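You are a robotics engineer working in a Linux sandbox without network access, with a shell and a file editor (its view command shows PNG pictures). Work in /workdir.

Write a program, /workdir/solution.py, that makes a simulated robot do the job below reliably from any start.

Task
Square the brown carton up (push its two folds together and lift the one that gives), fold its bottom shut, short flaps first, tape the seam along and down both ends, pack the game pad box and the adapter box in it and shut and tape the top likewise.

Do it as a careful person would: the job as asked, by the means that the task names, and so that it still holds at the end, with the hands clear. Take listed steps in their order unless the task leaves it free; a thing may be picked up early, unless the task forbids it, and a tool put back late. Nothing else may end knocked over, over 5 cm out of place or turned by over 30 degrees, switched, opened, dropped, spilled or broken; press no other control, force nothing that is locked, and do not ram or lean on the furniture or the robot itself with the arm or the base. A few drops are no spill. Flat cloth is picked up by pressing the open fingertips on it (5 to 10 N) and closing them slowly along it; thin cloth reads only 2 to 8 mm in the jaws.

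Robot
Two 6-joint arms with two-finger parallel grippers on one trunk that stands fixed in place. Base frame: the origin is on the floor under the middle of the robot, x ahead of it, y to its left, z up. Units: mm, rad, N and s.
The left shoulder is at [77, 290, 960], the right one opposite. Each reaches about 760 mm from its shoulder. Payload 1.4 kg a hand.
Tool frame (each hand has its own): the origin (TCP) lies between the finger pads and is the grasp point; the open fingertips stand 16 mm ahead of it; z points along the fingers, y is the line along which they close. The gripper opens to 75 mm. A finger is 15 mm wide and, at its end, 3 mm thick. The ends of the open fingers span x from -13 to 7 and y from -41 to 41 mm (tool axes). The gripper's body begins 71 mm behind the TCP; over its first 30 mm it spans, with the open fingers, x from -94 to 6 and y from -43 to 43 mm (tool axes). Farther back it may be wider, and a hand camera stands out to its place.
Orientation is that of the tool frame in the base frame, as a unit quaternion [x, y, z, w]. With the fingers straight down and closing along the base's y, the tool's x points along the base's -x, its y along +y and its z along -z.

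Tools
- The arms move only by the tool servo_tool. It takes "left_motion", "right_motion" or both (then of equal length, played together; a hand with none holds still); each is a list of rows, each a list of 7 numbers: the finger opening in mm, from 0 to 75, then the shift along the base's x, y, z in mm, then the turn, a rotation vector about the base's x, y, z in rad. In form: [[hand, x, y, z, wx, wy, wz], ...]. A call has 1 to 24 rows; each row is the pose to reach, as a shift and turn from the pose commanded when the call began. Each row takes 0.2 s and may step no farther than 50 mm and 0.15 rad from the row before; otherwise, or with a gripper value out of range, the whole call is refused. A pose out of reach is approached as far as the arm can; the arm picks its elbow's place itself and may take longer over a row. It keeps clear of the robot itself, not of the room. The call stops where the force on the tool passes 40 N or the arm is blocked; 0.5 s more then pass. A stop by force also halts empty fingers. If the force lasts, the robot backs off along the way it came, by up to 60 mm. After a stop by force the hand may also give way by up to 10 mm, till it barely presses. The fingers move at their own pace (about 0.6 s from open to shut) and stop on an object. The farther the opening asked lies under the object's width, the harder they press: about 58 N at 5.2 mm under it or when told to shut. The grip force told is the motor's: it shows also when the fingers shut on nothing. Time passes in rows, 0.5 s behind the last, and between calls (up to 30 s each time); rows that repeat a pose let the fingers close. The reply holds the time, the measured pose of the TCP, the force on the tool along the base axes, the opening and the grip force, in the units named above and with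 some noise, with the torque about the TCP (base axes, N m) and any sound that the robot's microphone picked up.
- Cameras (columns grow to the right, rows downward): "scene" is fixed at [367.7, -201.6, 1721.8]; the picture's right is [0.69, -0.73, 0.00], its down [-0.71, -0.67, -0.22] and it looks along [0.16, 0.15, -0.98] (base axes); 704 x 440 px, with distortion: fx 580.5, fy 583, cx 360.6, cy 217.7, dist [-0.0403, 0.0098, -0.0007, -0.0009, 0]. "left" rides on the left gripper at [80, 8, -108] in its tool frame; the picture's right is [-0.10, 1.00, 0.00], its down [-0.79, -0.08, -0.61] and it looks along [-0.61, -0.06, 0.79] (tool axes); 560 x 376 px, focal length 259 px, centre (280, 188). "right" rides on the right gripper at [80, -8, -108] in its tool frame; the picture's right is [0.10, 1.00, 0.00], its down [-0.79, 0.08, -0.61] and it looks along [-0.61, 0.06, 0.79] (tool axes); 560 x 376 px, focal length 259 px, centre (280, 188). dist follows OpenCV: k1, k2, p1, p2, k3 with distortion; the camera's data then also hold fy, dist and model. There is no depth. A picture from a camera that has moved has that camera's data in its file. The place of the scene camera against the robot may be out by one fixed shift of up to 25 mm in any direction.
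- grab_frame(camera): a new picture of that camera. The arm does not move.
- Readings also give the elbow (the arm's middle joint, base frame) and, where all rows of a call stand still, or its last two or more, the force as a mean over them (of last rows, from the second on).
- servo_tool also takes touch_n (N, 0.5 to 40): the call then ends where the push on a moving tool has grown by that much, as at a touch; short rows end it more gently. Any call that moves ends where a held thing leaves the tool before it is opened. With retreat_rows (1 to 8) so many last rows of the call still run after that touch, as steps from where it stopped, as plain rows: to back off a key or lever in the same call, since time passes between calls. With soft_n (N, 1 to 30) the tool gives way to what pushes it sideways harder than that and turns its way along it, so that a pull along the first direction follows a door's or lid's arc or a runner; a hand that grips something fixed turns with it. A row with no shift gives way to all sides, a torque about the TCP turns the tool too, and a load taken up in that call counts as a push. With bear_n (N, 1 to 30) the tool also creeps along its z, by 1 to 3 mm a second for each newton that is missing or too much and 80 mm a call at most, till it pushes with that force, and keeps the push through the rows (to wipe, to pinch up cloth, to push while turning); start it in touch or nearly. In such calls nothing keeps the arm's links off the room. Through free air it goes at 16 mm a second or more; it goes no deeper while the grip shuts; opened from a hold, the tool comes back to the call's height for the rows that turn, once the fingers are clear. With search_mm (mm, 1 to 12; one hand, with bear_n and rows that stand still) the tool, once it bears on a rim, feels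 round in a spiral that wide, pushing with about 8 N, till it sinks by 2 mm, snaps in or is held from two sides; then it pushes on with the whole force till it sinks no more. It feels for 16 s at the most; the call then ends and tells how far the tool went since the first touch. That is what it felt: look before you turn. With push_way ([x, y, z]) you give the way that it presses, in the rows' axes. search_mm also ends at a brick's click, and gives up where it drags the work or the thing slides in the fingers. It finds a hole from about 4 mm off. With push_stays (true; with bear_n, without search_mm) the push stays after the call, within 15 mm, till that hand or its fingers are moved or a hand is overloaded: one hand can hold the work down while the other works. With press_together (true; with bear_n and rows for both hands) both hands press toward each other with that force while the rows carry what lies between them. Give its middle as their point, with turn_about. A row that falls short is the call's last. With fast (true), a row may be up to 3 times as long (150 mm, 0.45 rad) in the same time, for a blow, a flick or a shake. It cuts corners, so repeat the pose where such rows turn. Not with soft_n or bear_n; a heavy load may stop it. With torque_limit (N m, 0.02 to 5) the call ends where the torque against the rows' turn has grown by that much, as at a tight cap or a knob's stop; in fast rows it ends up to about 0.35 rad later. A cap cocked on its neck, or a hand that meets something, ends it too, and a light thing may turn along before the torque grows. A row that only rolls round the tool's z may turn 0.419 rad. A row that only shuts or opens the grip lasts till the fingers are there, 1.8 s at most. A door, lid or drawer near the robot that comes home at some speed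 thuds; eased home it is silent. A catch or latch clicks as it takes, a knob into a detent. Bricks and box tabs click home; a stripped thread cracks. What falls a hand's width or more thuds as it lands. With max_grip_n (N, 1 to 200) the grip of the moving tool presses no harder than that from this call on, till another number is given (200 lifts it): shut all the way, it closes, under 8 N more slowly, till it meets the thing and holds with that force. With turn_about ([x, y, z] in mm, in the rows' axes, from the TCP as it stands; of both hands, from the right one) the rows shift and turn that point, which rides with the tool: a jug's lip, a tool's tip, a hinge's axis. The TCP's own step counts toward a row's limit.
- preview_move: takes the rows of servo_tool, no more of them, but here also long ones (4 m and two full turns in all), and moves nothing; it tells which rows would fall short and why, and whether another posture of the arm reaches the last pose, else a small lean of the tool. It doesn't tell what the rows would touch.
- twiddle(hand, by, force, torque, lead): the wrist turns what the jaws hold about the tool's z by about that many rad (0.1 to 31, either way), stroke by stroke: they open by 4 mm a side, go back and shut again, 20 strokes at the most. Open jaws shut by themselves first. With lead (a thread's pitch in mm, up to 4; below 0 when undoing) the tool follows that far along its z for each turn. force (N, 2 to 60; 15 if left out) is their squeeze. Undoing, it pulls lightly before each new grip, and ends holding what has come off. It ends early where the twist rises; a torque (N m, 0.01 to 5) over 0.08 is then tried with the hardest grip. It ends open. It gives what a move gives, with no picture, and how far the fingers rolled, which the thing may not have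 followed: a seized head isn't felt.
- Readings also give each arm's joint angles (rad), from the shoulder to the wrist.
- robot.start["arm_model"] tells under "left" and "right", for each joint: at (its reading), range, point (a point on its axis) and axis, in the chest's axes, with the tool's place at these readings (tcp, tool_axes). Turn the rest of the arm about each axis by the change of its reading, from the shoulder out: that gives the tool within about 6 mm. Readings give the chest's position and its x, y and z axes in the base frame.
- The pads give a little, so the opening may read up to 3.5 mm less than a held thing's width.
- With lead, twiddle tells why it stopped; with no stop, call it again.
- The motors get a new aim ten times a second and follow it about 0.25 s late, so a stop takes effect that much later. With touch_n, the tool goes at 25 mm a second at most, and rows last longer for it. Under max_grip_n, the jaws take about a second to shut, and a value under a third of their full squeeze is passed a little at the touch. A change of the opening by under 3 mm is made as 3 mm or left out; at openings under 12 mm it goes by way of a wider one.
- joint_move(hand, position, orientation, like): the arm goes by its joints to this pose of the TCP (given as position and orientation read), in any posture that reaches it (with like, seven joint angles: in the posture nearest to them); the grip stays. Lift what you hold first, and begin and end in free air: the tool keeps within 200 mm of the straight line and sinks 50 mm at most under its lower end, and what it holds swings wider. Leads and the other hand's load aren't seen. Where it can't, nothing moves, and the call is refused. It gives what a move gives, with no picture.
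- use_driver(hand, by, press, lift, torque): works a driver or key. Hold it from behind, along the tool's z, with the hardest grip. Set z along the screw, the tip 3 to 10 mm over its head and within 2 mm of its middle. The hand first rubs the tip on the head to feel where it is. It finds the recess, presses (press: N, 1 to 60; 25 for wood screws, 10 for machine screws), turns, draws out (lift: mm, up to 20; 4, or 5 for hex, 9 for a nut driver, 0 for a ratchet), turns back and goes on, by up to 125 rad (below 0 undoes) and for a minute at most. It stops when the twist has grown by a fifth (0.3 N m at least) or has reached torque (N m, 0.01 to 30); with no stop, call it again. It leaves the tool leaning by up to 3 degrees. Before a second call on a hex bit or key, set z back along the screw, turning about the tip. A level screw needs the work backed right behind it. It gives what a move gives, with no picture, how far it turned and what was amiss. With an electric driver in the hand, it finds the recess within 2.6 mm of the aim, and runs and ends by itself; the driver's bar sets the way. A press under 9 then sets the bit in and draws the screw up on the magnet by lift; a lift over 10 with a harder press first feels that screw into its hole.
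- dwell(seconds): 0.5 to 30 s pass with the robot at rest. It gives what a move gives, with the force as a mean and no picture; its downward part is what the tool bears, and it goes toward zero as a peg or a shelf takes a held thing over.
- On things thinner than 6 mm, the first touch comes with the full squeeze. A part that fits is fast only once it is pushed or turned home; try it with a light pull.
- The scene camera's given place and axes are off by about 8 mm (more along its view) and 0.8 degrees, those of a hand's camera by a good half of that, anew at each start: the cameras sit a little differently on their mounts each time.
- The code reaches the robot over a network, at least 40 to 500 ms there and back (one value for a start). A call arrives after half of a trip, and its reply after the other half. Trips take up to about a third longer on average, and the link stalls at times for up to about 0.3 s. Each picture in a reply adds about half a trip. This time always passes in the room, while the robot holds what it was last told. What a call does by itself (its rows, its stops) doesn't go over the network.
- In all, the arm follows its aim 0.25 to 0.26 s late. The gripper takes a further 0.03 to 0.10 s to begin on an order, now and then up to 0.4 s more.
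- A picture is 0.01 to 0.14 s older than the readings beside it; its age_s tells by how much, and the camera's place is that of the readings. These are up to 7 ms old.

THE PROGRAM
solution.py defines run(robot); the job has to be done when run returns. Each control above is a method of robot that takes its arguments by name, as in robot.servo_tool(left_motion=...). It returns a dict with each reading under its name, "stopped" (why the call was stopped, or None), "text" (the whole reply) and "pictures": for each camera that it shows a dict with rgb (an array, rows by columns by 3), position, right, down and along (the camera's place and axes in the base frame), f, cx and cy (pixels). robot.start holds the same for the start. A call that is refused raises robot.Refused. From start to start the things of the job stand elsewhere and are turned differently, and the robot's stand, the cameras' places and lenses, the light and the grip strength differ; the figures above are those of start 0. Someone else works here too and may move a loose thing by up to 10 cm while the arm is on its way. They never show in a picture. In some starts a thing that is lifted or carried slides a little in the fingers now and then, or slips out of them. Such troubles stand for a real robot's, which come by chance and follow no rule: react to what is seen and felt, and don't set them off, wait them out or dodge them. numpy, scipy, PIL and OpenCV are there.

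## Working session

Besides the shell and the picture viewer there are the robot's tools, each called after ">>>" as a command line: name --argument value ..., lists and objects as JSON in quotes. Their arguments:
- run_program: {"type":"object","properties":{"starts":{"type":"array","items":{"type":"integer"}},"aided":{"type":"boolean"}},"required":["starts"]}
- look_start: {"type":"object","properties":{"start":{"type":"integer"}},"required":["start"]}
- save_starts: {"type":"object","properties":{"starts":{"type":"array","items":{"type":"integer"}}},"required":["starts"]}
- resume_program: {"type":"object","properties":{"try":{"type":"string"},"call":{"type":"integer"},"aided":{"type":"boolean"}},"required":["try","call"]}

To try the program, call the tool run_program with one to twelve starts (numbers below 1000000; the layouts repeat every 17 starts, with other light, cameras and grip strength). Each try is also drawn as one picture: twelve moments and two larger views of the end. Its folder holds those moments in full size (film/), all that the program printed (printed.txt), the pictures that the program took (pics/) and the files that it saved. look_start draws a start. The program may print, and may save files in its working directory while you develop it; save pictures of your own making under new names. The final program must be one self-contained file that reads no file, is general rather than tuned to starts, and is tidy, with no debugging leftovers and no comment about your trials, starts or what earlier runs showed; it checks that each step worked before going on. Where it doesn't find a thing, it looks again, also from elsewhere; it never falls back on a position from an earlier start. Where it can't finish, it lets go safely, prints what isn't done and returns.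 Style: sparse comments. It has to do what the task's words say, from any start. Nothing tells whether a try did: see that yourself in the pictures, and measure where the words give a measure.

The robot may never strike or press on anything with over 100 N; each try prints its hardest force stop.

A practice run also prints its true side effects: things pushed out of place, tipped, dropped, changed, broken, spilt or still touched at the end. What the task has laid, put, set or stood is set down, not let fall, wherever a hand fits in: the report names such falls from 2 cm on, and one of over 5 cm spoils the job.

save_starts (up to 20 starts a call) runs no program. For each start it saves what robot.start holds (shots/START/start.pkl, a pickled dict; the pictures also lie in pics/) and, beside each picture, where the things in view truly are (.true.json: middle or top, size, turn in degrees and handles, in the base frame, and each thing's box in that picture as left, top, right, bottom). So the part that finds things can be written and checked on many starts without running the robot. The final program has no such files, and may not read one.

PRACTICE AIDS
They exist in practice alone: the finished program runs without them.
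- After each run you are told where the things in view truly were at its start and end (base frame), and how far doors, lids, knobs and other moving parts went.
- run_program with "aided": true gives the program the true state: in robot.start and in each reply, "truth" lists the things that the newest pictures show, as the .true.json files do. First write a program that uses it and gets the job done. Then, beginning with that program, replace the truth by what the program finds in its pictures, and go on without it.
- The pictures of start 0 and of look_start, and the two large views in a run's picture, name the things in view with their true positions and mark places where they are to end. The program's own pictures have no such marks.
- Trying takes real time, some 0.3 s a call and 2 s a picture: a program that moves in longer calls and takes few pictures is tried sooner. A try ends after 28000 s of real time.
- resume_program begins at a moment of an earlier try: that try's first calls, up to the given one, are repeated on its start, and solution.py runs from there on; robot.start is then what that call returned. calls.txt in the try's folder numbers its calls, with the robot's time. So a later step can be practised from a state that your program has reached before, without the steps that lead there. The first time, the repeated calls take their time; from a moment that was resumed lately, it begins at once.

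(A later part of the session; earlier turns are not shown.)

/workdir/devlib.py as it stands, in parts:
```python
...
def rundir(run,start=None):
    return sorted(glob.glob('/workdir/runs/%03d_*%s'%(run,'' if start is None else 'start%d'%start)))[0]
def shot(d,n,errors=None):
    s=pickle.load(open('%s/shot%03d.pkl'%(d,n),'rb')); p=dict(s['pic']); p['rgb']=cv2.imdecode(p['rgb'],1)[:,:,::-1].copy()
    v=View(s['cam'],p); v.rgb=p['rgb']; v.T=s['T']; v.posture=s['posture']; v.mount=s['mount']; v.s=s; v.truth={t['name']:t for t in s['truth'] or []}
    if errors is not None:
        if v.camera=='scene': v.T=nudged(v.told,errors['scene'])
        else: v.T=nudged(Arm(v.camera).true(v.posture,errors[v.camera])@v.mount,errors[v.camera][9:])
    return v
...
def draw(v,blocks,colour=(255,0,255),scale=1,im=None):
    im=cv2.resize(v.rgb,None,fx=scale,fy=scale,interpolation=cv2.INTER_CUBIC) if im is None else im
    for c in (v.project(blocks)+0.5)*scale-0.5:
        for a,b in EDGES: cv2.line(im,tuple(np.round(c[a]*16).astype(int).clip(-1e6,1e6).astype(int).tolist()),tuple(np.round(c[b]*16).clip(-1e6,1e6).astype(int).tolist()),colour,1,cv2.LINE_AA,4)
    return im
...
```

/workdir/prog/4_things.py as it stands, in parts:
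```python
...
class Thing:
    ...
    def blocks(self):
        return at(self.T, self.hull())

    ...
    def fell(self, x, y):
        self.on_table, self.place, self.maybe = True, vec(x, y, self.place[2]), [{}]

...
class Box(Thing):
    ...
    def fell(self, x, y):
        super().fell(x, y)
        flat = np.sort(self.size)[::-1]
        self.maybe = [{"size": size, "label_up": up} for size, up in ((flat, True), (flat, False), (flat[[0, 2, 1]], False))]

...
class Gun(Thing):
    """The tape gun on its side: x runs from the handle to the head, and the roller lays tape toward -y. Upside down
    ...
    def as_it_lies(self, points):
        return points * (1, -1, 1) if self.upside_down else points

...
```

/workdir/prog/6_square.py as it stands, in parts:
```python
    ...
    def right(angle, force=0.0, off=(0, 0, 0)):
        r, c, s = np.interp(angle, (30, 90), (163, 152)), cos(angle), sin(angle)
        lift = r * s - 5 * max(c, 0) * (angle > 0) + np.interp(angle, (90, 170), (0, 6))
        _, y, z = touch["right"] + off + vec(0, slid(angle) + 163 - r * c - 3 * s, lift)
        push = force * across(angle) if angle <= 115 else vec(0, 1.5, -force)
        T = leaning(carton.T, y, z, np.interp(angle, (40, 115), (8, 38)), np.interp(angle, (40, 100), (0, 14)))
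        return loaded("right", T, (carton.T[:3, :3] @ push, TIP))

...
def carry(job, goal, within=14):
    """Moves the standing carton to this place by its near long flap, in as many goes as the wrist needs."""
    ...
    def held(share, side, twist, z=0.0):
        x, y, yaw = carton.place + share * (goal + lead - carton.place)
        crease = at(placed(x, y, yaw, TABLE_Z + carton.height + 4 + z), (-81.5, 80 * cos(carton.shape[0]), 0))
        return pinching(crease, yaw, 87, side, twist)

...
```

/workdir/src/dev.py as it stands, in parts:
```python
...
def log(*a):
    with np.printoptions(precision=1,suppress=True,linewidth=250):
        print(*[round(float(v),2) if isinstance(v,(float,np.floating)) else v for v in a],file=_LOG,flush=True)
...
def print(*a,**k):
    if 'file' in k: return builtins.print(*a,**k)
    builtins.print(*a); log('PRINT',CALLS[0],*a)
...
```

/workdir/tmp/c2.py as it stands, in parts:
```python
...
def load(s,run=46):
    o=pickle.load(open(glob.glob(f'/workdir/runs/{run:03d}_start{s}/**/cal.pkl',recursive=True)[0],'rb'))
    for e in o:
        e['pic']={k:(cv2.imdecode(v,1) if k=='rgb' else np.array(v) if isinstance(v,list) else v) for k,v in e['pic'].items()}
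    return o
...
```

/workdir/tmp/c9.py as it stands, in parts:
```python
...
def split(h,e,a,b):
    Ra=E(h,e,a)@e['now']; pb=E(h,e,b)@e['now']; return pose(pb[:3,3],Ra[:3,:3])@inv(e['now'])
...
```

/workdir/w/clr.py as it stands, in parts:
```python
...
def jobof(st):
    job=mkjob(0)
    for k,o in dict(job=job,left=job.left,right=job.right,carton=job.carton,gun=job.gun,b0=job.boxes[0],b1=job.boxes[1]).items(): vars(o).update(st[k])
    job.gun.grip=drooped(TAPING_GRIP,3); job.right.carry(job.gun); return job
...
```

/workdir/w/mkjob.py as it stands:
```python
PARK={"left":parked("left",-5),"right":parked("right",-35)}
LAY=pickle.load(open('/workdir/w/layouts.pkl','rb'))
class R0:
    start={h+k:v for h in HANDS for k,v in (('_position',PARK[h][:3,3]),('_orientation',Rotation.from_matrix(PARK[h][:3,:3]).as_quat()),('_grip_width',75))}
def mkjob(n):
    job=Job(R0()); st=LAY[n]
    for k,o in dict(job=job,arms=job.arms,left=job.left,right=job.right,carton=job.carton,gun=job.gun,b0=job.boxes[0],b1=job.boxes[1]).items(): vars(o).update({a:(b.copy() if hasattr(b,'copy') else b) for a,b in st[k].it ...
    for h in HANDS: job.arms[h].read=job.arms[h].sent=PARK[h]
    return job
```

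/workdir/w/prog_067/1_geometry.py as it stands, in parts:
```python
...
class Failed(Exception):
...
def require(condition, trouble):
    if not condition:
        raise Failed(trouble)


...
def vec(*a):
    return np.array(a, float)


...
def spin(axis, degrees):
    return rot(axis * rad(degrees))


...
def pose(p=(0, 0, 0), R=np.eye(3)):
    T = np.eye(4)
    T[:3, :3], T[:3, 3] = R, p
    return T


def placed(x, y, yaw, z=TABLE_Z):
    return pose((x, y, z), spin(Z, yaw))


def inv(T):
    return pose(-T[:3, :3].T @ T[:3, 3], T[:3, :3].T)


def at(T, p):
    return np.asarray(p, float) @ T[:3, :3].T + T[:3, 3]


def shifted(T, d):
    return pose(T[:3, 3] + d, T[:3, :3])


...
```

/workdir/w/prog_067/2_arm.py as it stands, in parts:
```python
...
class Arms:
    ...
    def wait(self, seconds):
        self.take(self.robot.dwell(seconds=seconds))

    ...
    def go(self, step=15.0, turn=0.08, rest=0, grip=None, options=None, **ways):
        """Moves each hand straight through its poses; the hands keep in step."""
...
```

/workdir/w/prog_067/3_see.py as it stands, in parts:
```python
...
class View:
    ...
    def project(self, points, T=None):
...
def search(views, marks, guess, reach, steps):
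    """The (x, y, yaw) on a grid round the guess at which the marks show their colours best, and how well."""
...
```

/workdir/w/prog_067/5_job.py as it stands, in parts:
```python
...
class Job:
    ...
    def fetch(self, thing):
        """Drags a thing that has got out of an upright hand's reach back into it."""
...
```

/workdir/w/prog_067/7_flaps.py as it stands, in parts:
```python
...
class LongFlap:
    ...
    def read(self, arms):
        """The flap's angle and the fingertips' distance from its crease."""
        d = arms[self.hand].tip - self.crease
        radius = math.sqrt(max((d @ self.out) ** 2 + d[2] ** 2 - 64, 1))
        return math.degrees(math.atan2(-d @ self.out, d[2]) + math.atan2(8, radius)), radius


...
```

```bash
cd /workdir && sed -n '/^@95,16 \[-2.6/,$p' runs/068_start300/log.txt | grep -v "^  #" | cut -c1-200 | head -48; echo ....303; sed -n '/^== seal /,/^== turn/p' runs/068_start303/log.txt | grep -E "^@|tape (left|right|scene)|PRINT|straddle|heard" | cut -c1-150 | head -60
```

```text
@95,16 [-2.6 87.6 18. ] [-1.1  1.  -7.7] 9 
   TEXT 308 593.3 ['heard: rip, rip']
@124,-10 [ -3.4 123.1 -15.4] [-0.1 -1.1  0.1] 11 
@124,-11 [ -5.  121.3 -15.2] [-0.  -5.9 -0.4] 11 
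   TEXT 310 598.6 ['heard: rip, rip']
@124,-51 [ -3.6 122.2 -52.5] [ 0.4 -6.6 -1. ] 13 
@124,-51 [ -5.7 121.5 -56.8] [-0.6 -3.8 -0. ] 0 
   TEXT 312 601.8 ['heard: snap']
@124,-51 [ -4.9 121.8 -57.4] [-1.4 -3.3  0.7] 1 SNAP
@132,-54 [  2.4 133.  -53.6] [-0.4  0.2  0.4] 1 SNAP
@160,-47 [  2.8 162.2 -47.5] [-0.8  0.3  0.7] 1 SNAP
@60,70 [ 2.8 61.3 71.3] [-0.4  0.   0.1] 1 SNAP
   easiest (435, -505, 55) 0.0
   TEXT 317 619.8 ['heard: thud', 'stopped in row 24 (right hand): the held thing left the tool; the commanded pose is now the measured one']
PRINT 317 Trying to seal: the move was stopped (stopped in row 24 (right hand): the held thing left the tool; the commanded pose is now the measured one).
FAILED call 317 play:raise Failed(f"the move was stopped ({re < travel:self.play({h: evenly(links_for(h, way)[1 < travel:self.arms.travel(self.blocks(), grip, ** < set_aside:self.travel(**{hand: shift
   recentre left [ 0.1  0.2 -0.4] [ 0.3 -0.6  0.6]
   recentre right [-0.3  0.1  1.6] [ 0.3 -1.   0.3]
  withdrawn 329 False
   easiest (435, -505, 55) 0.0
   locate tape gun ['scene'] [ 534.3 -444.    53.6] shown 0.0 bare 1.0 unsure [12. 12.  6.] 0
   locate tape gun ['scene'] [ 762.7 -475.3  166.3] shown 0.37 bare 0.26 unsure [2.4 2.4 2.1] 22
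   locate tape gun ['scene'] [ 534.3 -444.    53.6] shown 0.0 bare 1.0 unsure [12. 12.  6.] 0
   locate tape gun ['scene'] [ 761.2 -476.8  186.8] shown 0.71 bare 0.0 unsure [2.8 2.2 1.7] 30
   locate tape gun ['right', 'scene'] [ 534.3 -444.    53.6] shown 0.0 bare 1.0 unsure [12. 12.  6.] 0
   locate tape gun ['right', 'scene'] [ 762.2 -475.4  164.6] shown 0.37 bare 0.23 unsure [1.9 1.3 1.3] 45
   locate tape gun ['right', 'scene'] [ 535.5 -432.4   54.9] shown 0.0 bare 1.0 unsure [9.4 3.8 3.8] 3
   locate tape gun ['right', 'scene'] [ 761.7 -477.4  187.3] shown 0.69 bare 0.08 unsure [1.7 1.1 0.9] 56
   easiest (435, -505, 55) 0.0
   easiest (-90, 135, 1, 36) 8.46
PRINT 334 Trying to seal: the hands have no room for their work.
FAILED call 334 easiest:require(best[0] - cost(*best[1]) < 1.2,  < above:plan[:] = self.easiest(product(thing.SPO < approach:before, poses = thing.place, goals() < haul:self.approach(thing, above, {ha
   recentre left [0.3 0.4 0.9] [ 0.7 -0.3  1.1]
   recentre right [-0.2  0.7 -1.8] [ 0.4 -0.5  0.8]
  withdrawn 344 False
   easiest (435, -505, 55) 0.0
   locate tape gun ['scene'] [ 765.2 -486.1  186.9] shown 0.71 bare 0.04 unsure [2.4 1.9 1.5] 33
   locate tape gun ['scene'] [ 763.2 -485.   185.7] shown 0.71 bare 0.04 unsure [3.  2.4 1.7] 32
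   locate tape gun ['right', 'scene'] [ 765.6 -486.4  186.1] shown 0.68 bare 0.1 unsure [1.3 0.7 0.8] 70
   locate tape gun ['right', 'scene'] [ 765.5 -486.5  186. ] shown 0.68 bare 0.1 unsure [1.3 0.7 0.8] 69
   easiest (435, -505, 55) 0.0
   easiest (-90, 135, 1, 36) 9.4
PRINT 349 Trying to seal: the hands have no room for their work.
FAILED call 349 easiest:require(best[0] - cost(*best[1]) < 1.2,  < above:plan[:] = self.easiest(product(thing.SPO < approach:before, poses = thing.place, goals() < haul:self.approach(thing, above, {ha
   recentre left [-0.5 -0.6 -0.4] [ 1.1 -0.2  1. ]
   recentre right [ 0.3 -0.4  0.1] [ 0.5 -0.7  0.7]
  withdrawn 359 False
   easiest (435, -505, 55) 0.0
....303
straddle [-1.3 80.9 13.2]
@-95,40 [  0.4 -93.7  38.8] [-0.2 -0.   0.2] 0 
@sight [ 2.4 -0.1  5.9] [127  48]
@-95,40 [  1.5 -93.   43.9] [ 0.2 -0.3 -0.8] 0 
@sight [-0.7  1.2  5.8] [127  43]
@-143,-46 [  -1.8 -140.7  -48.6] [ 0.3 -0.1  0.1] 0 
   TEXT 205 411.7 ['heard: rip']
@-125,-46 [  -2.5 -128.4  -45. ] [ 0.3  7.2 -0.8] 1 
@-125,-12 [  -1.1 -112.4  -15. ] [ 0.3  5.7 -0.3] 1 
@-119,16 [   5.1 -112.9   17.6] [-0.4  0.   0.3] 1 
@-104,14 [ -0.9 -97.5  11.5] [ 0.3 -0.4 -2.4] 1 
   TEXT 209 428.0 ['heard: snap, rip, rip, rip']
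@-68,16 [ -2.5 -74.9  17.3] [-0.   0.8 -8.5] 5 SNAP
   TEXT 212 440.3 ['heard: rip, rip, rip']
   TEXT 213 441.3 ['heard: rip']
@95,16 [-3.9 89.8 18.9] [ 0.4  0.1 -9.3] 9 SNAP
@124,-10 [ -9.8 117.1 -12.1] [ 0.9 -1.4 -0.8] 9 SNAP
   TEXT 217 456.8 ['heard: rip']
@124,-11 [-12.1 115.6 -12.2] [ 0.9 -6.2 -1.2] 10 SNAP
   TEXT 218 460.4 ['heard: rip, rip']
@124,-51 [-10.3 116.1 -50.2] [ 0.7 -6.3 -1.6] 12 SNAP
@124,-51 [-11.4 115.5 -54.8] [ 0.2 -3.9 -1. ] 0 
   TEXT 220 464.1 ['heard: snap']
@124,-51 [ -9.4 116.1 -56.3] [-0.8 -3.2  0.1] 1 SNAP
@132,-53 [  3.2 132.8 -50.9] [-0.3  0.  -0. ] 1 SNAP
@160,-46 [  3.9 161.6 -44.7] [-0.8  0.4  0.4] 1 SNAP
@60,70 [ 2.6 61.3 73.2] [ 0.  -0.1 -0.5] 1 SNAP
   tape scene (-100, 5) [59 57 52 46 40 34 26 20 12  7  6]
   tape right (-100, 5) [-99 -99 -99 -99 -99 -99 -99  52  47  45 -99]
   tape left (113.0, -18) [45 38 36 33]
   tape right (-113.0, -18) [-99 -99 -99 -99]
   tape right (-113.0, -18) [-1  0  0  0]
   tape right (-113.0, -18) [  0   0   0 -99]
PRINT 247 Trying to seal: tape is missing on the right end.
   tape scene (-100, 5) [60 56 52 47 40 34 26 20 13  7  5]
   tape right (-100, 5) [-99 -99 -99  69  65  58  58  51  51  49  54]
   tape left (113.0, -18) [48 45 41 34]
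   tape right (-113.0, -18) [-99 -99 -99 -99]
   tape right (-113.0, -18) [-99 -99 -99 -99]
   tape right (-113.0, -18) [ 0  0  0 -1]
straddle [ 0.7 89.3 13.1]
@-95,40 [ -1.  -92.9  37.4] [0.1 0.  0.2] 1 SNAP
@sight [4.2 1.4 4.1] [114  47]
@-95,40 [  1.  -93.   42.5] [ 0.1 -0.2 -0.6] 1 SNAP
@sight [ 0.6 -1.   3.8] [114  48]
@-143,-46 [  -1.7 -140.4  -50.6] [-0.1  0.1  0.6] 1 SNAP
   TEXT 297 628.6 ['heard: rip']
@-125,-46 [  -1.5 -132.8  -40.2] [ 0.7  7.2 -1.5] 1 
@-125,-12 [  -2.1 -112.5  -19.3] [-0.1  5.9  0.6] 1 
   TEXT 299 636.5 ['heard: rip']
@-119,16 [   5.  -112.5   16.7] [-0.5  0.1  0.4] 2 
@-104,14 [  0.7 -98.9  11.5] [-0.1 -0.2 -2. ] 2 
   TEXT 301 645.1 ['heard: rip, rip']
@-68,16 [ -2.  -77.4  16.8] [-0.5  1.2 -8. ] 4 
   TEXT 304 657.4 ['heard: rip, rip, rip, rip']
@95,16 [-2.9 87.  18.6] [-0.7  1.1 -8.2] 8 
   TEXT 308 671.7 ['heard: rip']
@124,-10 [ -2.8 122.3 -15.8] [-0.8 -0.4  0.3] 9 
   TEXT 309 673.7 ['heard: rip']
@124,-11 [ -2.7 124.  -18.1] [-0.9 -5.3  0.1] 10 
```

```bash
cd /workdir && sed -n '/^== adapter /,/^== short2/p' runs/068_start308/log.txt | grep -v "^  #" | cut -c1-260 | head -40; echo ...; sed -n '/^== adapter /,/^== short2/p' runs/068_start309/log.txt | grep -v "^  #" | cut -c1-260 | head -24
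```

```text
== adapter call 319 t 647
   locate carton ['scene'] [ 381.3 -115.5  -45.    90.5    0.9    0.2    0.8    0.8] shown 0.88 bare 0.02 unsure [1.  0.9 0.6] 117
   locate adapter box ['scene'] [323.6 219.4  16.1] shown 0.9 bare 0.1 unsure [1.1 1.  2. ] 58
   locate adapter box ['scene'] [323.6 219.4  16.1] shown 0.9 bare 0.1 unsure [1.1 1.  2. ] 58
   easiest (0, array([[ -1. ,   0. ,   0. , -22.2],
       [  0. ,   1. ,   0. ,   0. ],
       [ -0. ,   0. ,  -1. ,  46. ],
       [  0. ,   0. ,   0. ,   1. ]])) 0.0
   locate adapter box ['scene', 'left'] [321.1 220.6  15.6] shown 0.8 bare 0.15 unsure [0.3 0.3 0.6] 128
   locate adapter box ['scene', 'left'] [321.1 220.5  15.4] shown 0.8 bare 0.15 unsure [0.3 0.3 0.6] 126
   confirm adapter box 0.28
   lift adapter box [-0.9 -0.4 -1.3]
   TEXT 331 660.3 ['stopped in row 7 (left hand): the held thing left the tool; the commanded pose is now the measured one']
PRINT 331 Trying to adapter: the move was stopped (stopped in row 7 (left hand): the held thing left the tool; the commanded pose is now the measured one).
FAILED call 331 play:raise Failed(f"the move was stopped ({re < go:self.play({h: t + t[-1:] * rest for h, t < lift:arms.go(step=12, **{hand: shifted(T, hei < put_in:job.lift("left", box, plan[1], 70) < pack:put_in(job, box, lane) < pack_adapter:pack(job, job.b
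   TEXT 338 667.0 ['stopped in row 7 (left hand): the force on the tool passed its limit at 40 N (the readings are from after the stop); the commanded pose is now the measured one']
   recentre left [-0.4 -0.8  0.1] [ 0.4 -0.1  0.9]
   recentre right [-0.2 -0.2 -0.5] [ 0.7 -0.4  1. ]
  withdrawn 344 False
PRINT 344 Trying to adapter: a hand is not free.
FAILED call 344 
   recentre left [-0.   0.8 -0.3] [0.3 0.2 0.2]
   recentre right [-0.1  0.   1.2] [ 1.3 -0.1  1. ]
  withdrawn 354 False
   locate carton ['scene'] [ 381.6 -115.4  -44.9   91.1    0.9    0.4    0.8    0.7] shown 0.88 bare 0.02 unsure [0.9 0.8 0.6] 121
  inside adapter box 0.0
   locate adapter box ['scene'] [242.4 270.   17.5] shown 0.4 bare 0.31 unsure [3.7 4.3 5.7] 6
   locate adapter box ['scene'] [297.8 229.3  99.9] shown 0.6 bare 0.14 unsure [2.3 1.9 4.5] 18
   locate adapter box ['scene'] [258.4 277.1  15.6] shown 0.0 bare 0.0 unsure [4.  4.5 5. ] 4
   locate adapter box ['scene'] [297.8 233.2  89.2] shown 0.12 bare 0.6 unsure [4.3 3.7 5.6] 6
   locate adapter box ['scene'] [254.9 288.8  15.4] shown 0.0 bare 0.0 unsure [4.5 6.3 5.7] 3
   locate adapter box ['scene'] [294.8 230.9  81.7] shown 0.16 bare 0.56 unsure [5.2 3.9 5.8] 3
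   locate adapter box ['left', 'scene'] [264.3 289.   16.4] shown 0.28 bare 0.84 unsure [ 6.1 11.6  5.9] 2
   locate adapter box ['left', 'scene'] [308.6 221.2  12.3] shown 0.84 bare 0.11 unsure [0.7 0.5 1. ] 95
   locate adapter box ['left', 'scene'] [253.2 285.7  15.6] shown 0.0 bare 1.0 unsure [12. 12.  6.] 0
   locate adapter box ['left', 'scene'] [309.9 221.6  12.7] shown 0.4 bare 0.33 unsure [1.2 0.7 1.1] 35
   locate adapter box ['left', 'scene'] [253.2 285.7  15.6] shown 0.0 bare 1.0 unsure [12. 12.  6.] 0
   locate adapter box ['left', 'scene'] [281.6 213.3   9.8] shown 0.36 bare 0.31 unsure [4.7 1.2 1.7] 13
   easiest (0, array([[ -1. ,   0. ,   0. , -22.2],
       [  0. ,   1. ,   0. ,   0. ],
...
== adapter call 345 t 641
   locate carton ['scene'] [381.9 -85.4 -44.6  91.    0.7   2.5   0.   -1.1] shown 0.93 bare 0.0 unsure [1.6 1.5 0.5] 107
   locate adapter box ['scene'] [446.3 259.8  11.6] shown 0.98 bare 0.02 unsure [0.8 0.7 1.5] 74
   easiest (0, array([[ -1. ,   0. ,   0. , -22.2],
       [  0. ,   1. ,   0. ,   0. ],
       [ -0. ,   0. ,  -1. ,  46. ],
       [  0. ,   0. ,   0. ,   1. ]])) 0.0
   locate adapter box ['scene', 'left'] [438.9 260.4  11.4] shown 0.88 bare 0.16 unsure [0.3 0.2 0.5] 159
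   locate adapter box ['scene', 'left'] [438.9 260.4  11.3] shown 0.88 bare 0.15 unsure [0.3 0.2 0.5] 159
   confirm adapter box 0.18
   lift adapter box [1.2 0.6 2.8]
   TEXT 356 653.2 ['stopped in row 5 (left hand): the held thing left the tool; the commanded pose is now the measured one']
PRINT 356 Trying to adapter: the move was stopped (stopped in row 5 (left hand): the held thing left the tool; the commanded pose is now the measured one).
FAILED call 356 play:raise Failed(f"the move was stopped ({re < go:self.play({h: t + t[-1:] * rest for h, t < lift:arms.go(step=12, **{hand: shifted(T, hei < put_in:job.lift("left", box, plan[1], 70) < pack:put_in(job, box, lane) < pack_adapter:pack(job, job.b
   recentre left [-0.3 -0.1 -0.5] [ 0.9 -0.3  1.2]
   recentre right [ 0.3 -0.2  0.4] [ 1.2 -0.1  1.3]
  withdrawn 372 False
   locate carton ['scene'] [381.9 -85.2 -44.8  91.5   0.5   2.5  -0.   -1. ] shown 0.93 bare 0.0 unsure [1.6 1.6 0.5] 110
   locate adapter box ['scene'] [435.2 271.   10.5] shown 0.98 bare 0.02 unsure [0.8 0.7 1.4] 74
   easiest (0, array([[ -1. ,   0. ,   0. , -22.2],
       [  0. ,   1. ,   0. ,   0. ],
       [ -0. ,   0. ,  -1. ,  46. ],
       [  0. ,   0. ,   0. ,   1. ]])) 0.0
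   locate adapter box ['scene', 'left'] [427.9 272.9  10.1] shown 0.88 bare 0.18 unsure [0.3 0.3 0.5] 162
```

```bash
cd /workdir && ./p <<'E' | grep -v locate
for s,(a,b) in ((308,(326,340)),(309,(351,363))):
    R=pickle.load(open(rundir(68,s)+'/rec.pkl','rb'))
    for r in R:
        if a<=r['call']<=b: log(s,r['call'],r['time'],r['left']['now'][:3,3],r['left']['w'],r['left']['F'])
import re
rows=[]
for d in sorted(glob.glob('runs/06[4-8]_*')):
    L=open(d+'/log.txt').read()
    for blk in re.split(r'\nstraddle',L)[1:]:
        g={}
        for m in re.finditer(r'^@(-?\d+,-?\d+) \[(.*?)\] \[(.*?)\] (\d+) ?(\w*)',blk,re.M):
            g.setdefault(m[1],[]).append((np.array(m[2].split(),float),np.array(m[3].split(),float),int(m[4]),m[5]))
        end=[k for k in g if k in('124,-51','124,-45')]
        if not end or '124,-11' not in g: continue
        miss=re.search(r'tape is missing on the (\w+)',blk)
        rows.append((d[5:],end[0],miss[1] if miss else '',g))
pickle.dump(rows,open('w/rows.pkl','wb'))
print(len(rows),[(r[0],r[1],r[2]) for r in rows if r[2]])
A=np.array([np.r_[g['95,16'][0][0],g['124,-10'][-1][0],g['124,-10'][-1][1][1:],g['124,-11'][0][0],g['124,-11'][0][1][1],g[e][0][0][1:],g[e][0][2]-g['124,-10'][-1][2]] for d,e,m,g in rows])
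log('mean',A.mean(0)); log('sd  ',A.std(0))
for i in np.argsort(-A[:,4])[:10]: log(rows[i][:3],A[i])
print()
for i in np.argsort(A[:,10])[:6]: log(rows[i][:3],A[i])
print()
for i in np.argsort(A[:,-1])[:6]: log(rows[i][:3],A[i])
E
```

```text
308 326 652.4 [300.7 214.9 812.5] 75.0 [-0.  -0.3 -2. ]
308 327 653.5 [299.1 215.  809.1] 75.0 [-0.1 -0.3 -1. ]
308 329 655.2 [298.8 214.2 784.7] 75.0 [-0.  -0.2 -0.7]
308 330 657.9 [298.7 214.4 784.5] 54.2 [-0.  -0.2 -0.6]
308 331 660.3 [299.2 214.4 850.2] 39.8 [0. 0. 0.]
308 335 662.1 [299.4 214.7 850.2] 13.0 [-0. -0. -0.]
308 336 664.0 [297.6 215.5 894.8] 0.0 [ 0.  -0.1  0.1]
308 337 665.1 [299.6 215.2 848. ] 0.0 [-0.1 -0.2 -1.4]
308 338 667.0 [300.9 214.1 802.8] 0.0 [0. 0. 0.]
308 339 668.9 [ 225.7  283.1 1001.9] 0.0 [0.  0.2 3.4]
308 340 669.8 [ 226.4  283.2 1003.5] 0.0 [-0.   0.1  2. ]
309 352 646.2 [417.2 256.8 811.8] 74.9 [-0.2 -0.2 -0.6]
309 354 647.8 [418.2 256.7 788.7] 74.9 [-0.1 -0.2 -1.1]
309 355 650.5 [416.6 255.9 785.1] 54.2 [0.  0.1 0.4]
309 356 653.2 [416.5 256.9 841.7] 27.7 [0. 0. 0.]
309 360 654.8 [416.4 256.9 841.5] 0.0 [-0.  -0.   0.1]
309 361 656.6 [414.8 256.8 883.3] 0.0 [-0.   0.1  1.2]
309 362 657.4 [414.8 256.5 845.8] 0.0 [0.1 0.1 0.2]
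309 363 659.6 [419.1 254.9 801.2] 0.0 [ 0.3 -0.2 -5.6]
79 [('065_start124', '124,-51', 'right'), ('065_start130', '124,-51', 'seam'), ('068_start300', '124,-51', 'left'), ('068_start303', '124,-51', 'right')]
mean [ -5.2  84.6  19.   -2.6 122.9 -13.9  -1.1  -0.1  -2.8 122.8 -14.6  -5.8 123.7 -50.1   3.1]
sd   [2.5 3.1 1.5 2.2 2.3 1.4 0.7 0.4 3.3 2.9 2.3 0.6 3.  2.7 0.8]
('068_start300', '124,-51', 'left') [ -3.9  85.4  21.2   1.3 129.5 -15.2  -2.8  -0.7  -5.6 122.8 -16.   -6.9 123.6 -53.4   0. ]
('068_start307', '124,-45', '') [ -8.6  84.2  18.1   1.4 128.5 -16.3  -1.9   0.1   2.4 130.  -17.3  -6.9 130.8 -50.3   3. ]
('068_start308', '124,-45', '') [ -5.1  80.8  19.5   3.3 127.8 -16.4  -0.2   0.9   4.5 129.  -15.7  -5.6 130.3 -49.7   3. ]
('064_start110', '124,-45', '') [ -5.7  81.9  19.8   1.  127.5 -14.3  -2.   -0.3   2.3 129.  -14.5  -7.2 129.9 -47.3   3. ]
('065_start131', '124,-45', '') [-10.3  79.4  18.1   2.6 126.7 -14.6  -0.9   0.3   6.5 126.  -11.5  -4.9 126.9 -44.7   3. ]
('065_start127', '124,-45', '') [ -3.8  79.5  20.4   1.8 126.7 -14.9  -1.1   0.2   4.  128.3 -14.1  -6.6 129.2 -47.8   3. ]
('065_start129', '124,-51', '') [ -7.4  83.8  17.9  -0.5 126.6 -12.9  -2.7  -0.8  -2.3 120.1 -10.9  -5.4 120.7 -49.5   3. ]
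('067_start140', '124,-45', '') [ -7.1  86.9  16.6  -0.8 126.4 -16.7  -1.4   0.2  -1.7 127.9 -19.3  -6.5 128.9 -50.2   2. ]
('068_start301', '124,-45', '') [ -8.8  78.4  19.5   0.8 126.  -14.3  -1.1   0.3   4.1 125.8 -12.5  -5.3 126.2 -45.9   3. ]
('067_start175', '124,-51', '') [ -4.6  87.1  19.3  -0.6 125.5 -13.7  -1.9  -0.6  -1.8 126.  -16.1  -6.7 127.  -53.5   3. ]

('065_start124', '124,-51', 'right') [  0.7  86.3  21.3  -4.3 122.1 -17.1   0.5   0.8  -5.7 122.3 -19.5  -4.7 123.5 -56.8   2. ]
('067_start140', '124,-45', '') [ -7.1  86.9  16.6  -0.8 126.4 -16.7  -1.4   0.2  -1.7 127.9 -19.3  -6.5 128.9 -50.2   2. ]
('068_start141', '124,-45', '') [ -1.5  85.3  21.    0.3 124.6 -16.    0.1   0.8  -0.1 127.2 -18.2  -5.7 128.5 -50.7   4. ]
('064_start115', '124,-45', '') [ -3.4  90.3  18.2  -4.5 124.  -15.9  -1.8  -0.3  -4.7 125.6 -18.2  -6.8 126.1 -50.7   4. ]
('065_start122', '124,-45', '') [ -5.4  85.7  17.4   0.9 124.6 -15.   -0.1   0.6   1.1 126.7 -18.1  -5.1 128.1 -50.4   5. ]
('068_start303', '124,-51', '') [ -2.9  87.   18.6  -2.8 122.3 -15.8  -0.4   0.3  -2.7 124.  -18.1  -5.3 124.8 -55.2   2. ]

('068_start300', '124,-51', 'left') [ -3.9  85.4  21.2   1.3 129.5 -15.2  -2.8  -0.7  -5.6 122.8 -16.   -6.9 123.6 -53.4   0. ]
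('064_start115', '124,-51', '') [ -3.8  89.3  18.2  -4.5 122.7 -15.3  -1.6  -0.2  -5.5 122.1 -17.5  -5.8 122.5 -55.4   2. ]
('065_start125', '124,-51', '') [ -5.7  85.2  18.8  -0.3 123.3 -11.6  -1.2  -0.2  -1.8 121.2 -11.9  -5.4 122.4 -49.4   2. ]
('065_start124', '124,-51', 'right') [  0.7  86.3  21.3  -4.3 122.1 -17.1   0.5   0.8  -5.7 122.3 -19.5  -4.7 123.5 -56.8   2. ]
('067_start140', '124,-45', '') [ -7.1  86.9  16.6  -0.8 126.4 -16.7  -1.4   0.2  -1.7 127.9 -19.3  -6.5 128.9 -50.2   2. ]
('067_start124', '124,-45', '') [ -3.6  86.   17.4  -3.6 121.5 -15.7  -0.1   0.5  -3.4 123.5 -17.8  -5.2 125.1 -50.3   2. ]
```

```bash
cd /workdir && ./ed <<'E'
sub('2','''    def bearing(self, q):''','''    @property
    def holding(self):
        return self.held and abs(self.width - self.held.width) < 8

    def bearing(self, q):''')
sub('5','''        require(abs(arm.width - thing.width) < 8, f"the {thing.name} has slipped out")''','''        require(arm.holding, f"the {thing.name} has slipped out")''')
sub('5','''        T = placed(*place) @ thing.grip
        arms.go(step=10, rest=1, **{hand: [shifted(T, 14 * Z), shifted(T, 2 * Z)]})''','''        T = placed(*place) @ thing.grip
        require(arms[hand].holding, f"the {thing.name} has slipped out")
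        arms.go(step=10, rest=1, **{hand: [shifted(T, 14 * Z), shifted(T, 2 * Z)]})''')
sub('8','''        if self.arms.right.width < 12:
            return''','''        if not self.arms.right.holding:
            return''')
sub('a','''    for arm in (job.left, job.right):
        if arm.held and arm.width < 12:
            arm.held.fell(*(arm.now @ inv(arm.held.grip))[:2, 3])
            arm.carry()
        if not arm.held and arm.grip == 0 and arm.width > 1.2:''','''    arms.wait(1)
    for arm in (job.left, job.right):
        if arm.held and not arm.holding:
            arm.held.fell(*(arm.now @ inv(arm.held.grip))[:2, 3])
            arm.carry()
        if not arm.held and arm.grip == 0 and arm.width > 1.2:''')
E
./p <<'E' | grep -v locate
d=rundir(68,300)
S=[pickle.load(open(f,'rb')) for f in sorted(glob.glob(d+'/shot*.pkl'))]
ns=[i for i,s in enumerate(S) if s['call']>329][:5]; print([(n,S[n]['cam']) for n in ns])
ims=[]
g=Gun('g',(765.5,-486.5,186)); g.upside_down=True
for n in ns[:2]:
    v=shot(d,n); im=draw(v,g.blocks(),scale=3); raw=cv2.resize(v.rgb,None,fx=3,fy=3,interpolation=cv2.INTER_CUBIC)
    c=(v.project(at(g.T,(0,0,25)))*3).astype(int); x0,y0=np.maximum(c-300,0)
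    ims+= [cv2.resize(k[y0:y0+600,x0:x0+600],(600,600)) for k in (raw,im)]
cv2.imwrite('tmp/a.png',np.vstack([np.hstack(ims[:2]),np.hstack(ims[2:])])[:,:,::-1])
E
```

```text
[(95, 'scene'), (96, 'right'), (97, 'scene'), (98, 'scene'), (99, 'left')]
```

View /workdir/tmp/a.png

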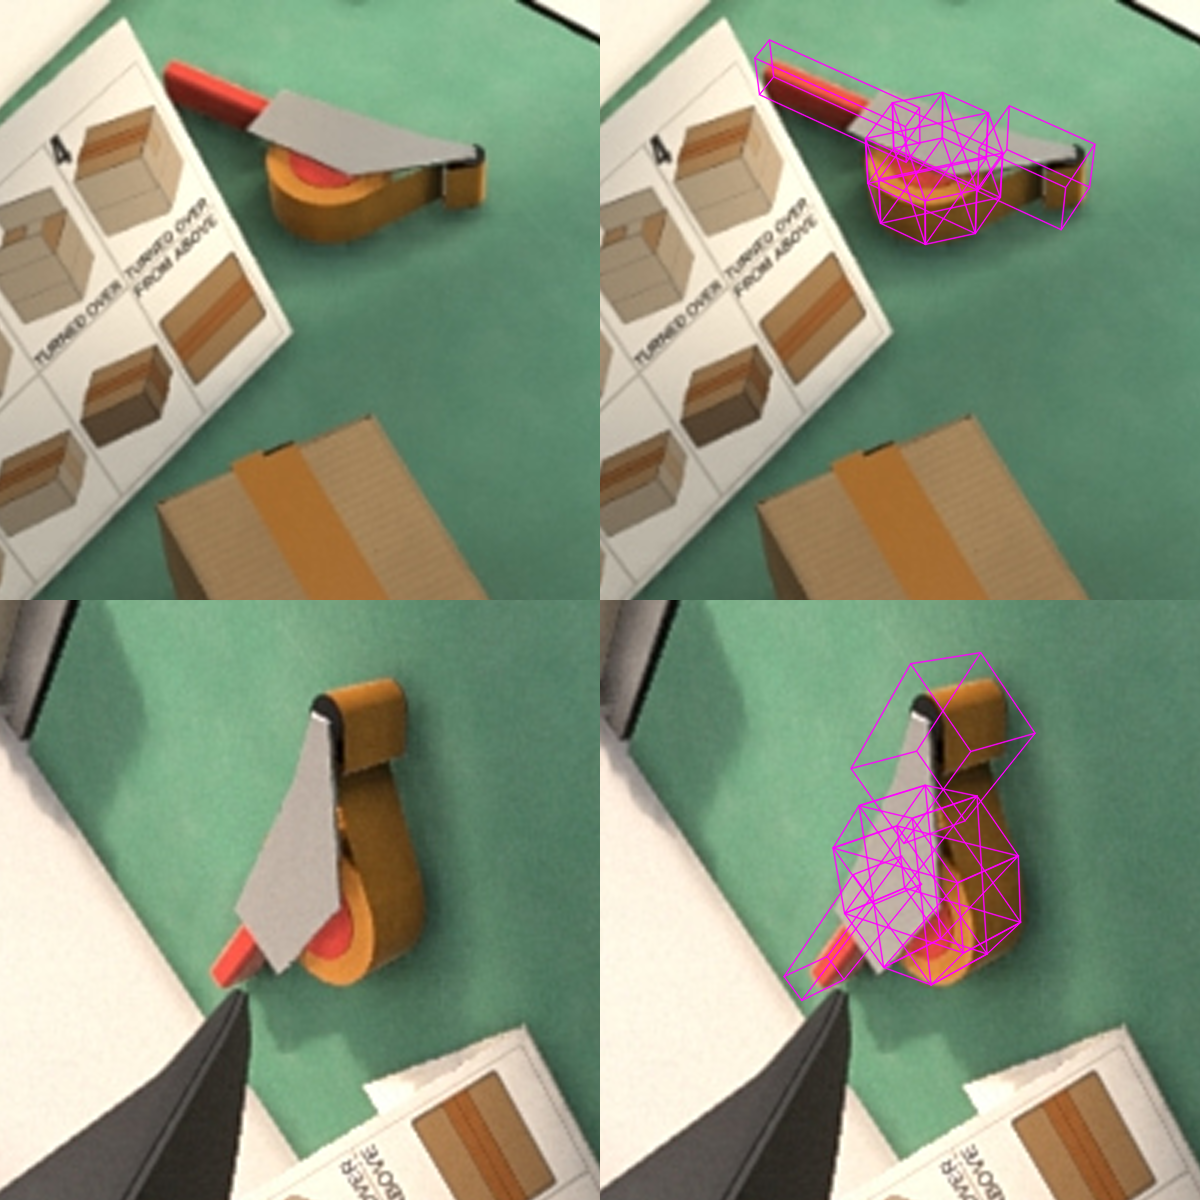

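```bash
cd /workdir && ./ed <<'E'
sub('4','''        return pose((x, *self.core), spin(X, tilt) @ R)''','''        return pose(self.core(x), spin(X, tilt) @ R)''')
sub('4','''    @property
    def core(self):
        return 0, self.size[2] - 4
''','''    def core(self, x):
        return x, 0, self.size[2] - 4
''')
sub('4','''    @property
    def core(self):
        return self.as_it_lies(vec(0, -18, 23))[1:]
''','''    def core(self, x):
        return self.as_it_lies(vec(x, -18 if x < 0 else -47, 23))
''')
sub('4','''"right", (-90, -110, -130)''','''"right", (-90, -110, -130, 137)''')
sub('5','''cost=lambda x, pitch, side, tilt: (abs(pitch - 90) + 3 * abs(tilt) + abs(x) / 3) / 1000)''','''cost=lambda x, pitch, side, tilt: (abs(pitch - 90) + 3 * abs(tilt) + abs(x - thing.SPOTS[0]) / 3) / 1000)''')
E
grep -n "\.core" prog/*.py; sed -n '327,332p' runs/068_start300/calls.txt | cut -c1-120
cat > w/mkck.py <<'E'
def mkck(run,start,n,name,fix=None):
    d=rundir(run,start); s=pickle.load(open(d+'/shot%03d.pkl'%n,'rb'))
    if fix: fix(s['state'])
    pickle.dump(dict(name=name,calls=s['call'],time=s['time'],state=s['state'],truth={}),open(d+'/ckpt_x%d.pkl'%n,'wb')); print('resume at call',s['call'],s['time'])
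E
./p <<'E' | grep -v locate
exec(open('w/mkck.py').read()); exec(open('w/clr.py').read())
def fix(st): st['gun']['maybe']=[{"upside_down": False}, {"upside_down": True}]
mkck(68,300,95,'seal',fix)
st=pickle.load(open(rundir(68,300)+'/shot095.pkl','rb'))['state']
job=jobof(st); job.right.carry(); job.gun.place=vec(765.5,-486.5,186); job.gun.upside_down=True; job.gun.on_table=True
def approach(thing,goals,*a): goals(); raise Failed('x')
job.approach=approach
haul=job.haul
def h(thing,goal):
    try: haul(thing,goal)
    except Failed as e: print(e)
    thing.place=goal; log('->',goal)
job.haul=h
job.fetch(job.gun)
E
./mk back
```

```text
prog/4_things.py:32:        return pose(self.core(x), spin(X, tilt) @ R)
327 635.5 s servo_tool
328 636.9 s servo_tool
329 638.3 s servo_tool
330 638.5 s grab_frame
331 642.9 s servo_tool
332 643.0 s grab_frame
resume at call 330 638.3
   easiest (137, 135, -1, 0) 0.0
x
-> [ 605.8 -428.4  186. ]
   easiest (-90, 135, -1, 0) 0.0
x
-> [ 446.  -370.2  186. ]
```

>>> resume_program --try "068_start300" --call 330 --aided true

```text
start 300: the program ran to its end; ended at 1348 s after 377 calls; force stops 0; side effects: none; picture: runs/069_start300/film.png
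truly, at the start (base frame, mm): brown carton middle [440.0, -67.0, 742.0], turned -92.0 degrees; game pad box middle [469.0, 110.0, 760.0], turned -77.0 degrees; brown carton inside top [396.0, -66.0, 823.0], turned -92.0 degrees; adapter box middle [440.0, 219.0, 765.0], turned -79.0 degrees; brown carton back bottom flap middle [344.0, -224.0, 751.0], turned to 0.0 degrees (shut 90.0, open 0.0); brown carton front bottom flap middle [349.0, -64.0, 742.0], turned to 0.0 degrees (shut 90.0, open 0.0); brown carton left bottom flap middle [354.0, -34.0, 748.0], turned to 0.0 degrees (shut 90.0, open 0.0); brown carton back wall middle [435.0, -227.0, 751.0], turned to 178.0 degrees (shut 90.0, open 0.0); brown carton left wall middle [441.0, -37.0, 748.0], turned to 2.0 degrees (shut 90.0, open 0.0); brown carton back top flap middle [527.0, -230.0, 751.0], turned to 0.0 degrees (shut 90.0, open 0.0); brown carton front top flap middle [531.0, -70.0, 742.0], turned to 0.0 degrees (shut 90.0, open 0.0); brown carton left top flap middle [528.0, -40.0, 748.0], turned to 0.0 degrees (shut 90.0, open 0.0)
truly, at the end (base frame, mm): brown carton middle [484.0, -2.0, 792.0], turned -28.0 degrees; red tape gun middle [435.0, -518.0, 769.0], turned -21.0 degrees; brown carton back wall middle [413.0, -149.0, 792.0], turned to 92.4 degrees (shut 90.0, open 0.0); brown carton left wall middle [349.0, -24.0, 792.0], turned to 87.6 degrees (shut 90.0, open 0.0); brown carton left top flap middle [386.0, -41.0, 839.0], turned to 90.0 degrees (shut 90.0, open 0.0); brown carton back top flap middle [432.0, -113.0, 843.0], turned to 90.2 degrees (shut 90.0, open 0.0); brown carton front top flap middle [465.0, -38.0, 843.0], turned to 90.3 degrees (shut 90.0, open 0.0)
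truly, parts that move: brown carton back bottom flap turns from 90 (shut) to 0 (open) degrees: 0 at the start, -5.8 to 90.3 on the way, 90 at the end; brown carton front bottom flap turns from 90 (shut) to 0 (open) degrees: 0 at the start, -2.9 to 90.3 on the way, 90 at the end; brown carton left bottom flap turns from 90 (shut) to 0 (open) degrees: 0 at the start, -0.1 to 151.6 on the way, 89.7 at the end; brown carton back wall turns from 90 (shut) to 0 (open) degrees: 178 at the start, 45 to 178 on the way, 92.4 at the end; brown carton left wall turns from 90 (shut) to 0 (open) degrees: 2 at the start, 2 to 135 on the way, 87.6 at the end; brown carton back top flap turns from 90 (shut) to 0 (open) degrees: 0 at the start, -4.2 to 90.3 on the way, 90.2 at the end; brown carton front top flap turns from 90 (shut) to 0 (open) degrees: 0 at the start, 0 to 90.3 on the way, 90.3 at the end; brown carton left top flap turns from 90 (shut) to 0 (open) degrees: 0 at the start, 0 to 108.6 on the way, 90 at the end
Trying to adapter: the adapter box has been moved.
```

```bash
cd /workdir; grep -E "haul|flip|PRINT|^== " runs/069_start300/log.txt | cut -c1-170; grep -B8 -A2 "adapter box has been moved" runs/069_start300/log.txt | grep -v "^  #" | cut -c1-170; grep -h "confirm adapter" runs/06[4-9]_*/log.txt | awk '{print $NF}' | sort -n | tr '\n' ' '; echo; grep -h "confirm game" runs/06[4-9]_*/log.txt | awk '{print $NF}' | sort -n | tr '\n' ' '
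```

```text
== seal call 330 t 638
   haul tape gun [ 763.8 -484.1  186.8] [ 602.8 -419.9  186.8] [-1.  -0.4 -1.3] 24.2
   haul tape gun [ 635.5 -496.4  157.2] [ 472.1 -437.4  157.4] [ 1.1  9.5 -1.2] 32.4
   haul tape gun [ 479.8 -497.8  139. ] [ 416.3 -383.   137.8] [ 0.9  0.5 -0.8] 21.8
  flip [-0.5  0.   0.3] 21.8
  flipped [ 1.6 -7.5  2.2] 21.8
== turn call 455 t 863
== pad call 476 t 917
== adapter call 501 t 953
PRINT 510 Trying to adapter: the adapter box has been moved.
== short2 call 545 t 1009
== seal2 call 578 t 1086
== back call 688 t 1322
== end call 707 t 1348
   easiest (0, array([[ -1. ,   0. ,   0. , -22.2],
       [  0. ,   1. ,   0. ,   0. ],
       [ -0. ,   0. ,  -1. ,  46. ],
       [  0. ,   0. ,   0. ,   1. ]])) 0.0
   locate adapter box ['scene', 'left'] [426.9 214.6  10.5] shown 0.88 bare 0.09 unsure [0.2 0.2 0.5] 151
   locate adapter box ['scene', 'left'] [426.9 214.6  10.6] shown 0.88 bare 0.09 unsure [0.2 0.2 0.5] 151
   confirm adapter box 0.61
PRINT 510 Trying to adapter: the adapter box has been moved.
FAILED call 510 confirm:require(bare < thing.STRAY + 0.1, f"the  < lift:self.confirm(thing, hand) < put_in:job.lift("left", box, plan[1], 70) < pack:put_in(job, box, lane
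0.08 0.08 0.1 0.1 0.12 0.12 0.12 0.12 0.12 0.12 0.12 0.14 0.14 0.14 0.14 0.14 0.14 0.14 0.14 0.16 0.16 0.16 0.16 0.16 0.16 0.16 0.16 0.16 0.16 0.16 0.18 0.18 0.18 0.18 0.18 0.2 0.2 0.22 0.22 0.28 0.28 0.61 
0.04 0.04 0.04 0.04 0.08 0.1 0.1 0.1 0.12 0.12 0.12 0.12 0.12 0.12 0.12 0.12 0.12 0.12 0.12 0.12 0.12 0.12 0.12 0.12 0.12 0.12 0.12 0.12 0.14 0.14 0.14 0.14 0.14 0.14 0.14 0.16 0.16 0.16 0.16 0.2 0.2 0.82 1.0 
```

```bash
cd /workdir && grep -A14 "PRINT 510" runs/069_start300/log.txt | grep -E "locate adapter" | cut -c1-150; cat lg; grep -n "log(" prog/*.py | wc -l; awk 'length>120' prog/*.py | wc -l;  awk 'length>130' prog/*.py | grep -v "log(" | wc -l; python3 -c "import pyflakes" ; which ruff flake8 black pylint
```

```text
   locate adapter box ['scene'] [428.  208.2   9.9] shown 0.14 bare 0.73 unsure [11.8  3.4  5.4] 5
   locate adapter box ['scene'] [427.9 242.5 -26.3] shown 0.34 bare 0.28 unsure [5.1 3.1 4.2] 4
   locate adapter box ['scene'] [479.4 216.5  10.6] shown 0.76 bare 0.17 unsure [1.1 1.2 2.4] 43
#!/bin/bash
# lg RUN [START] [grep -v pattern]: prints logs
for d in /workdir/runs/$(printf %03d $1)_*${2}; do echo "#### $(basename $d)"; grep -v -E "${3:-^$}" $d/log.txt | cut -c1-${W:-200}; done
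28
35
4Traceback (most recent call last):
  File "<string>", line 1, in <module>
    import pyflakes
ModuleNotFoundError: No module named 'pyflakes'
which: no ruff in (/usr/local/sbin:/usr/local/bin:/usr/sbin:/usr/bin:/sbin:/bin)
which: no flake8 in (/usr/local/sbin:/usr/local/bin:/usr/sbin:/usr/bin:/sbin:/bin)
which: no black in (/usr/local/sbin:/usr/local/bin:/usr/sbin:/usr/bin:/sbin:/bin)
which: no pylint in (/usr/local/sbin:/usr/local/bin:/usr/sbin:/usr/bin:/sbin:/bin)
```

```bash
cd /workdir && cat > fin <<'E'
#!/usr/bin/env python3
"""Builds final.py from prog/*.py without the log calls, and lists what is unused or too long."""
import ast,glob,re,sys,collections
src=''.join(open(f).read() for f in sorted(glob.glob('/workdir/prog/*.py')))
drop=set()
for n in ast.walk(ast.parse(src)):
    if isinstance(n,ast.Expr) and isinstance(n.value,ast.Call) and getattr(n.value.func,'id','')=='log':
        drop|=set(range(n.lineno,n.end_lineno+1))
out=''.join(l for i,l in enumerate(src.splitlines(True),1) if i not in drop)
tree=ast.parse(out); open('/workdir/final.py','w').write(out)
loads=collections.Counter()
for n in ast.walk(tree):
    if isinstance(n,ast.Name) and isinstance(n.ctx,ast.Load): loads[n.id]+=1
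    if isinstance(n,ast.Attribute) and isinstance(n.ctx,ast.Load): loads[n.attr]+=1
for n in ast.walk(tree):
    if isinstance(n,(ast.FunctionDef,ast.ClassDef)) and not loads[n.name] and not n.name.startswith('__') and n.name!='run': print('unused def',n.name)
    if isinstance(n,ast.Name) and isinstance(n.ctx,ast.Store) and not loads[n.id] and n.id!='_': print('unused name',n.id,n.lineno)
    if isinstance(n,ast.Attribute) and isinstance(n.ctx,ast.Store) and not loads[n.attr]: print('unused attr',n.attr,n.lineno)
    if isinstance(n,(ast.Import,ast.ImportFrom)):
        for a in n.names:
            if not loads[(a.asname or a.name)]: print('unused import',a.name)
    if isinstance(n,ast.FunctionDef):
        used={m.id for m in ast.walk(n) if isinstance(m,ast.Name) and isinstance(m.ctx,ast.Load)}
        for m in ast.walk(n):
            if isinstance(m,ast.Name) and isinstance(m.ctx,ast.Store) and m.id not in used and m.id!='_': print('unused local',n.name,m.id)
        for a in n.args.args+n.args.kwonlyargs:
            if a.arg not in used and a.arg!='self': print('unused arg',n.name,a.arg)
for i,l in enumerate(out.splitlines(),1):
    if len(l)>120: print('long',i,len(l),l.strip()[:60])
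print(len(out.splitlines()),'lines')
E
chmod +x fin; ./fin
```

```text
unused arg merit views
unused arg parts shape
unused arg marks shape
unused arg parts shape
unused arg marks shape
unused arg merit shown
long 381 121 n = max(1, math.ceil(max(max(d / step, a / turn) for d, a in
long 422 125 q, motors = (np.array([angles(T) for T in poses]) for angles
long 436 122 noise = self.chance.normal(0, 1, (len(share), 6)) * vec(1, 1
long 439 121 length = np.r_[0, np.cumsum(np.linalg.norm(np.diff(stops, ax
long 462 122 self.play({h: evenly(links_for(h, way)[1], 42 * speed, 0.13 
long 649 122 return sample(np.where(self.bare, TABLE, GREY).astype(np.uin
long 729 121 """Fits at its last place and round it, or the best fit of a
long 735 122 fits.append((found[0].merit(views, found[1], found[3]) * (1.
long 783 125 self.maybe = [{"size": size, "label_up": up} for size, up in
long 839 121 (disc(36.5, 8.5, 36, 52.8, 53), [RED], [TAPE, CARD]), (disc(
long 940 123 middles, radii = arm_balls("right", joints_for("right", park
long 1094 129 plan[:] = self.easiest(product(thing.SPOTS, range(45, 136, 1
long 1095 140 cost=lambda x, pitch, side, tilt: (abs(pitch - 90) + 3 * abs
long 1133 121 best = min(best, (cost(*option) + max(0.12 - ease, 0) + 5 * 
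long 1142 130 self.carton.place, _ = search(views, self.carton.marks(self.
long 1225 125 best = min((vec(*p) for p in product(best_x + np.arange(-40,
long 1247 130 [(*spot, roll, lean) for spot in spots or [(85, ys[0])] for 
long 1384 129 plan[:] = job.easiest(product(max(job.edge + 130, 405) + vec
long 1385 121 way, carton, cost=lambda x, y, heading, twist: (heading + ab
long 1472 126 arms.go(step=6, **{h: [on_short_flap(C, h, min(angle, end[h]
long 1503 133 twist, = job.easiest([(t,) for t in range(-35, -9, 5)], lamb
long 1507 123 arms.go(step=5, turn=0.04, right=[loaded("right", tucking(an
long 1558 126 arms.go(step=8, **{flap.hand: flap.touch(min(angle + 11, 88)
long 1594 124 arms.go(step=10, left=[far.touch(70, 58, 5), far.touch(45, 5
long 1619 133 arms.go(step=7, rest=2, left=[straddling(C, *step) for step 
long 1639 121 return {"right": [shifted(lowered(place, 50), 30 * Z), *(low
long 1750 134 fits = [fit(model, np.r_[np.zeros(6), turn, 0, up], spread, 
long 1975 122 (900, 10, 0, 30, 32), (925, 10, 30, 22, 20), (932, 10, 60, 0
long 1999 123 share = max((job.look(camera).kinds(at(job.carton.mouth, flo
long 2014 128 plan[:] = job.easiest(enumerate(box.grips()), lambda k, grip
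long 2026 124 arms.go(step=10, rest=1, left=[inside(0, 0, 195, 20), inside
long 2029 121 require(arms.miss(left=inside(lane, 4, 0, lean)) < 15, f"the
2139 lines
```

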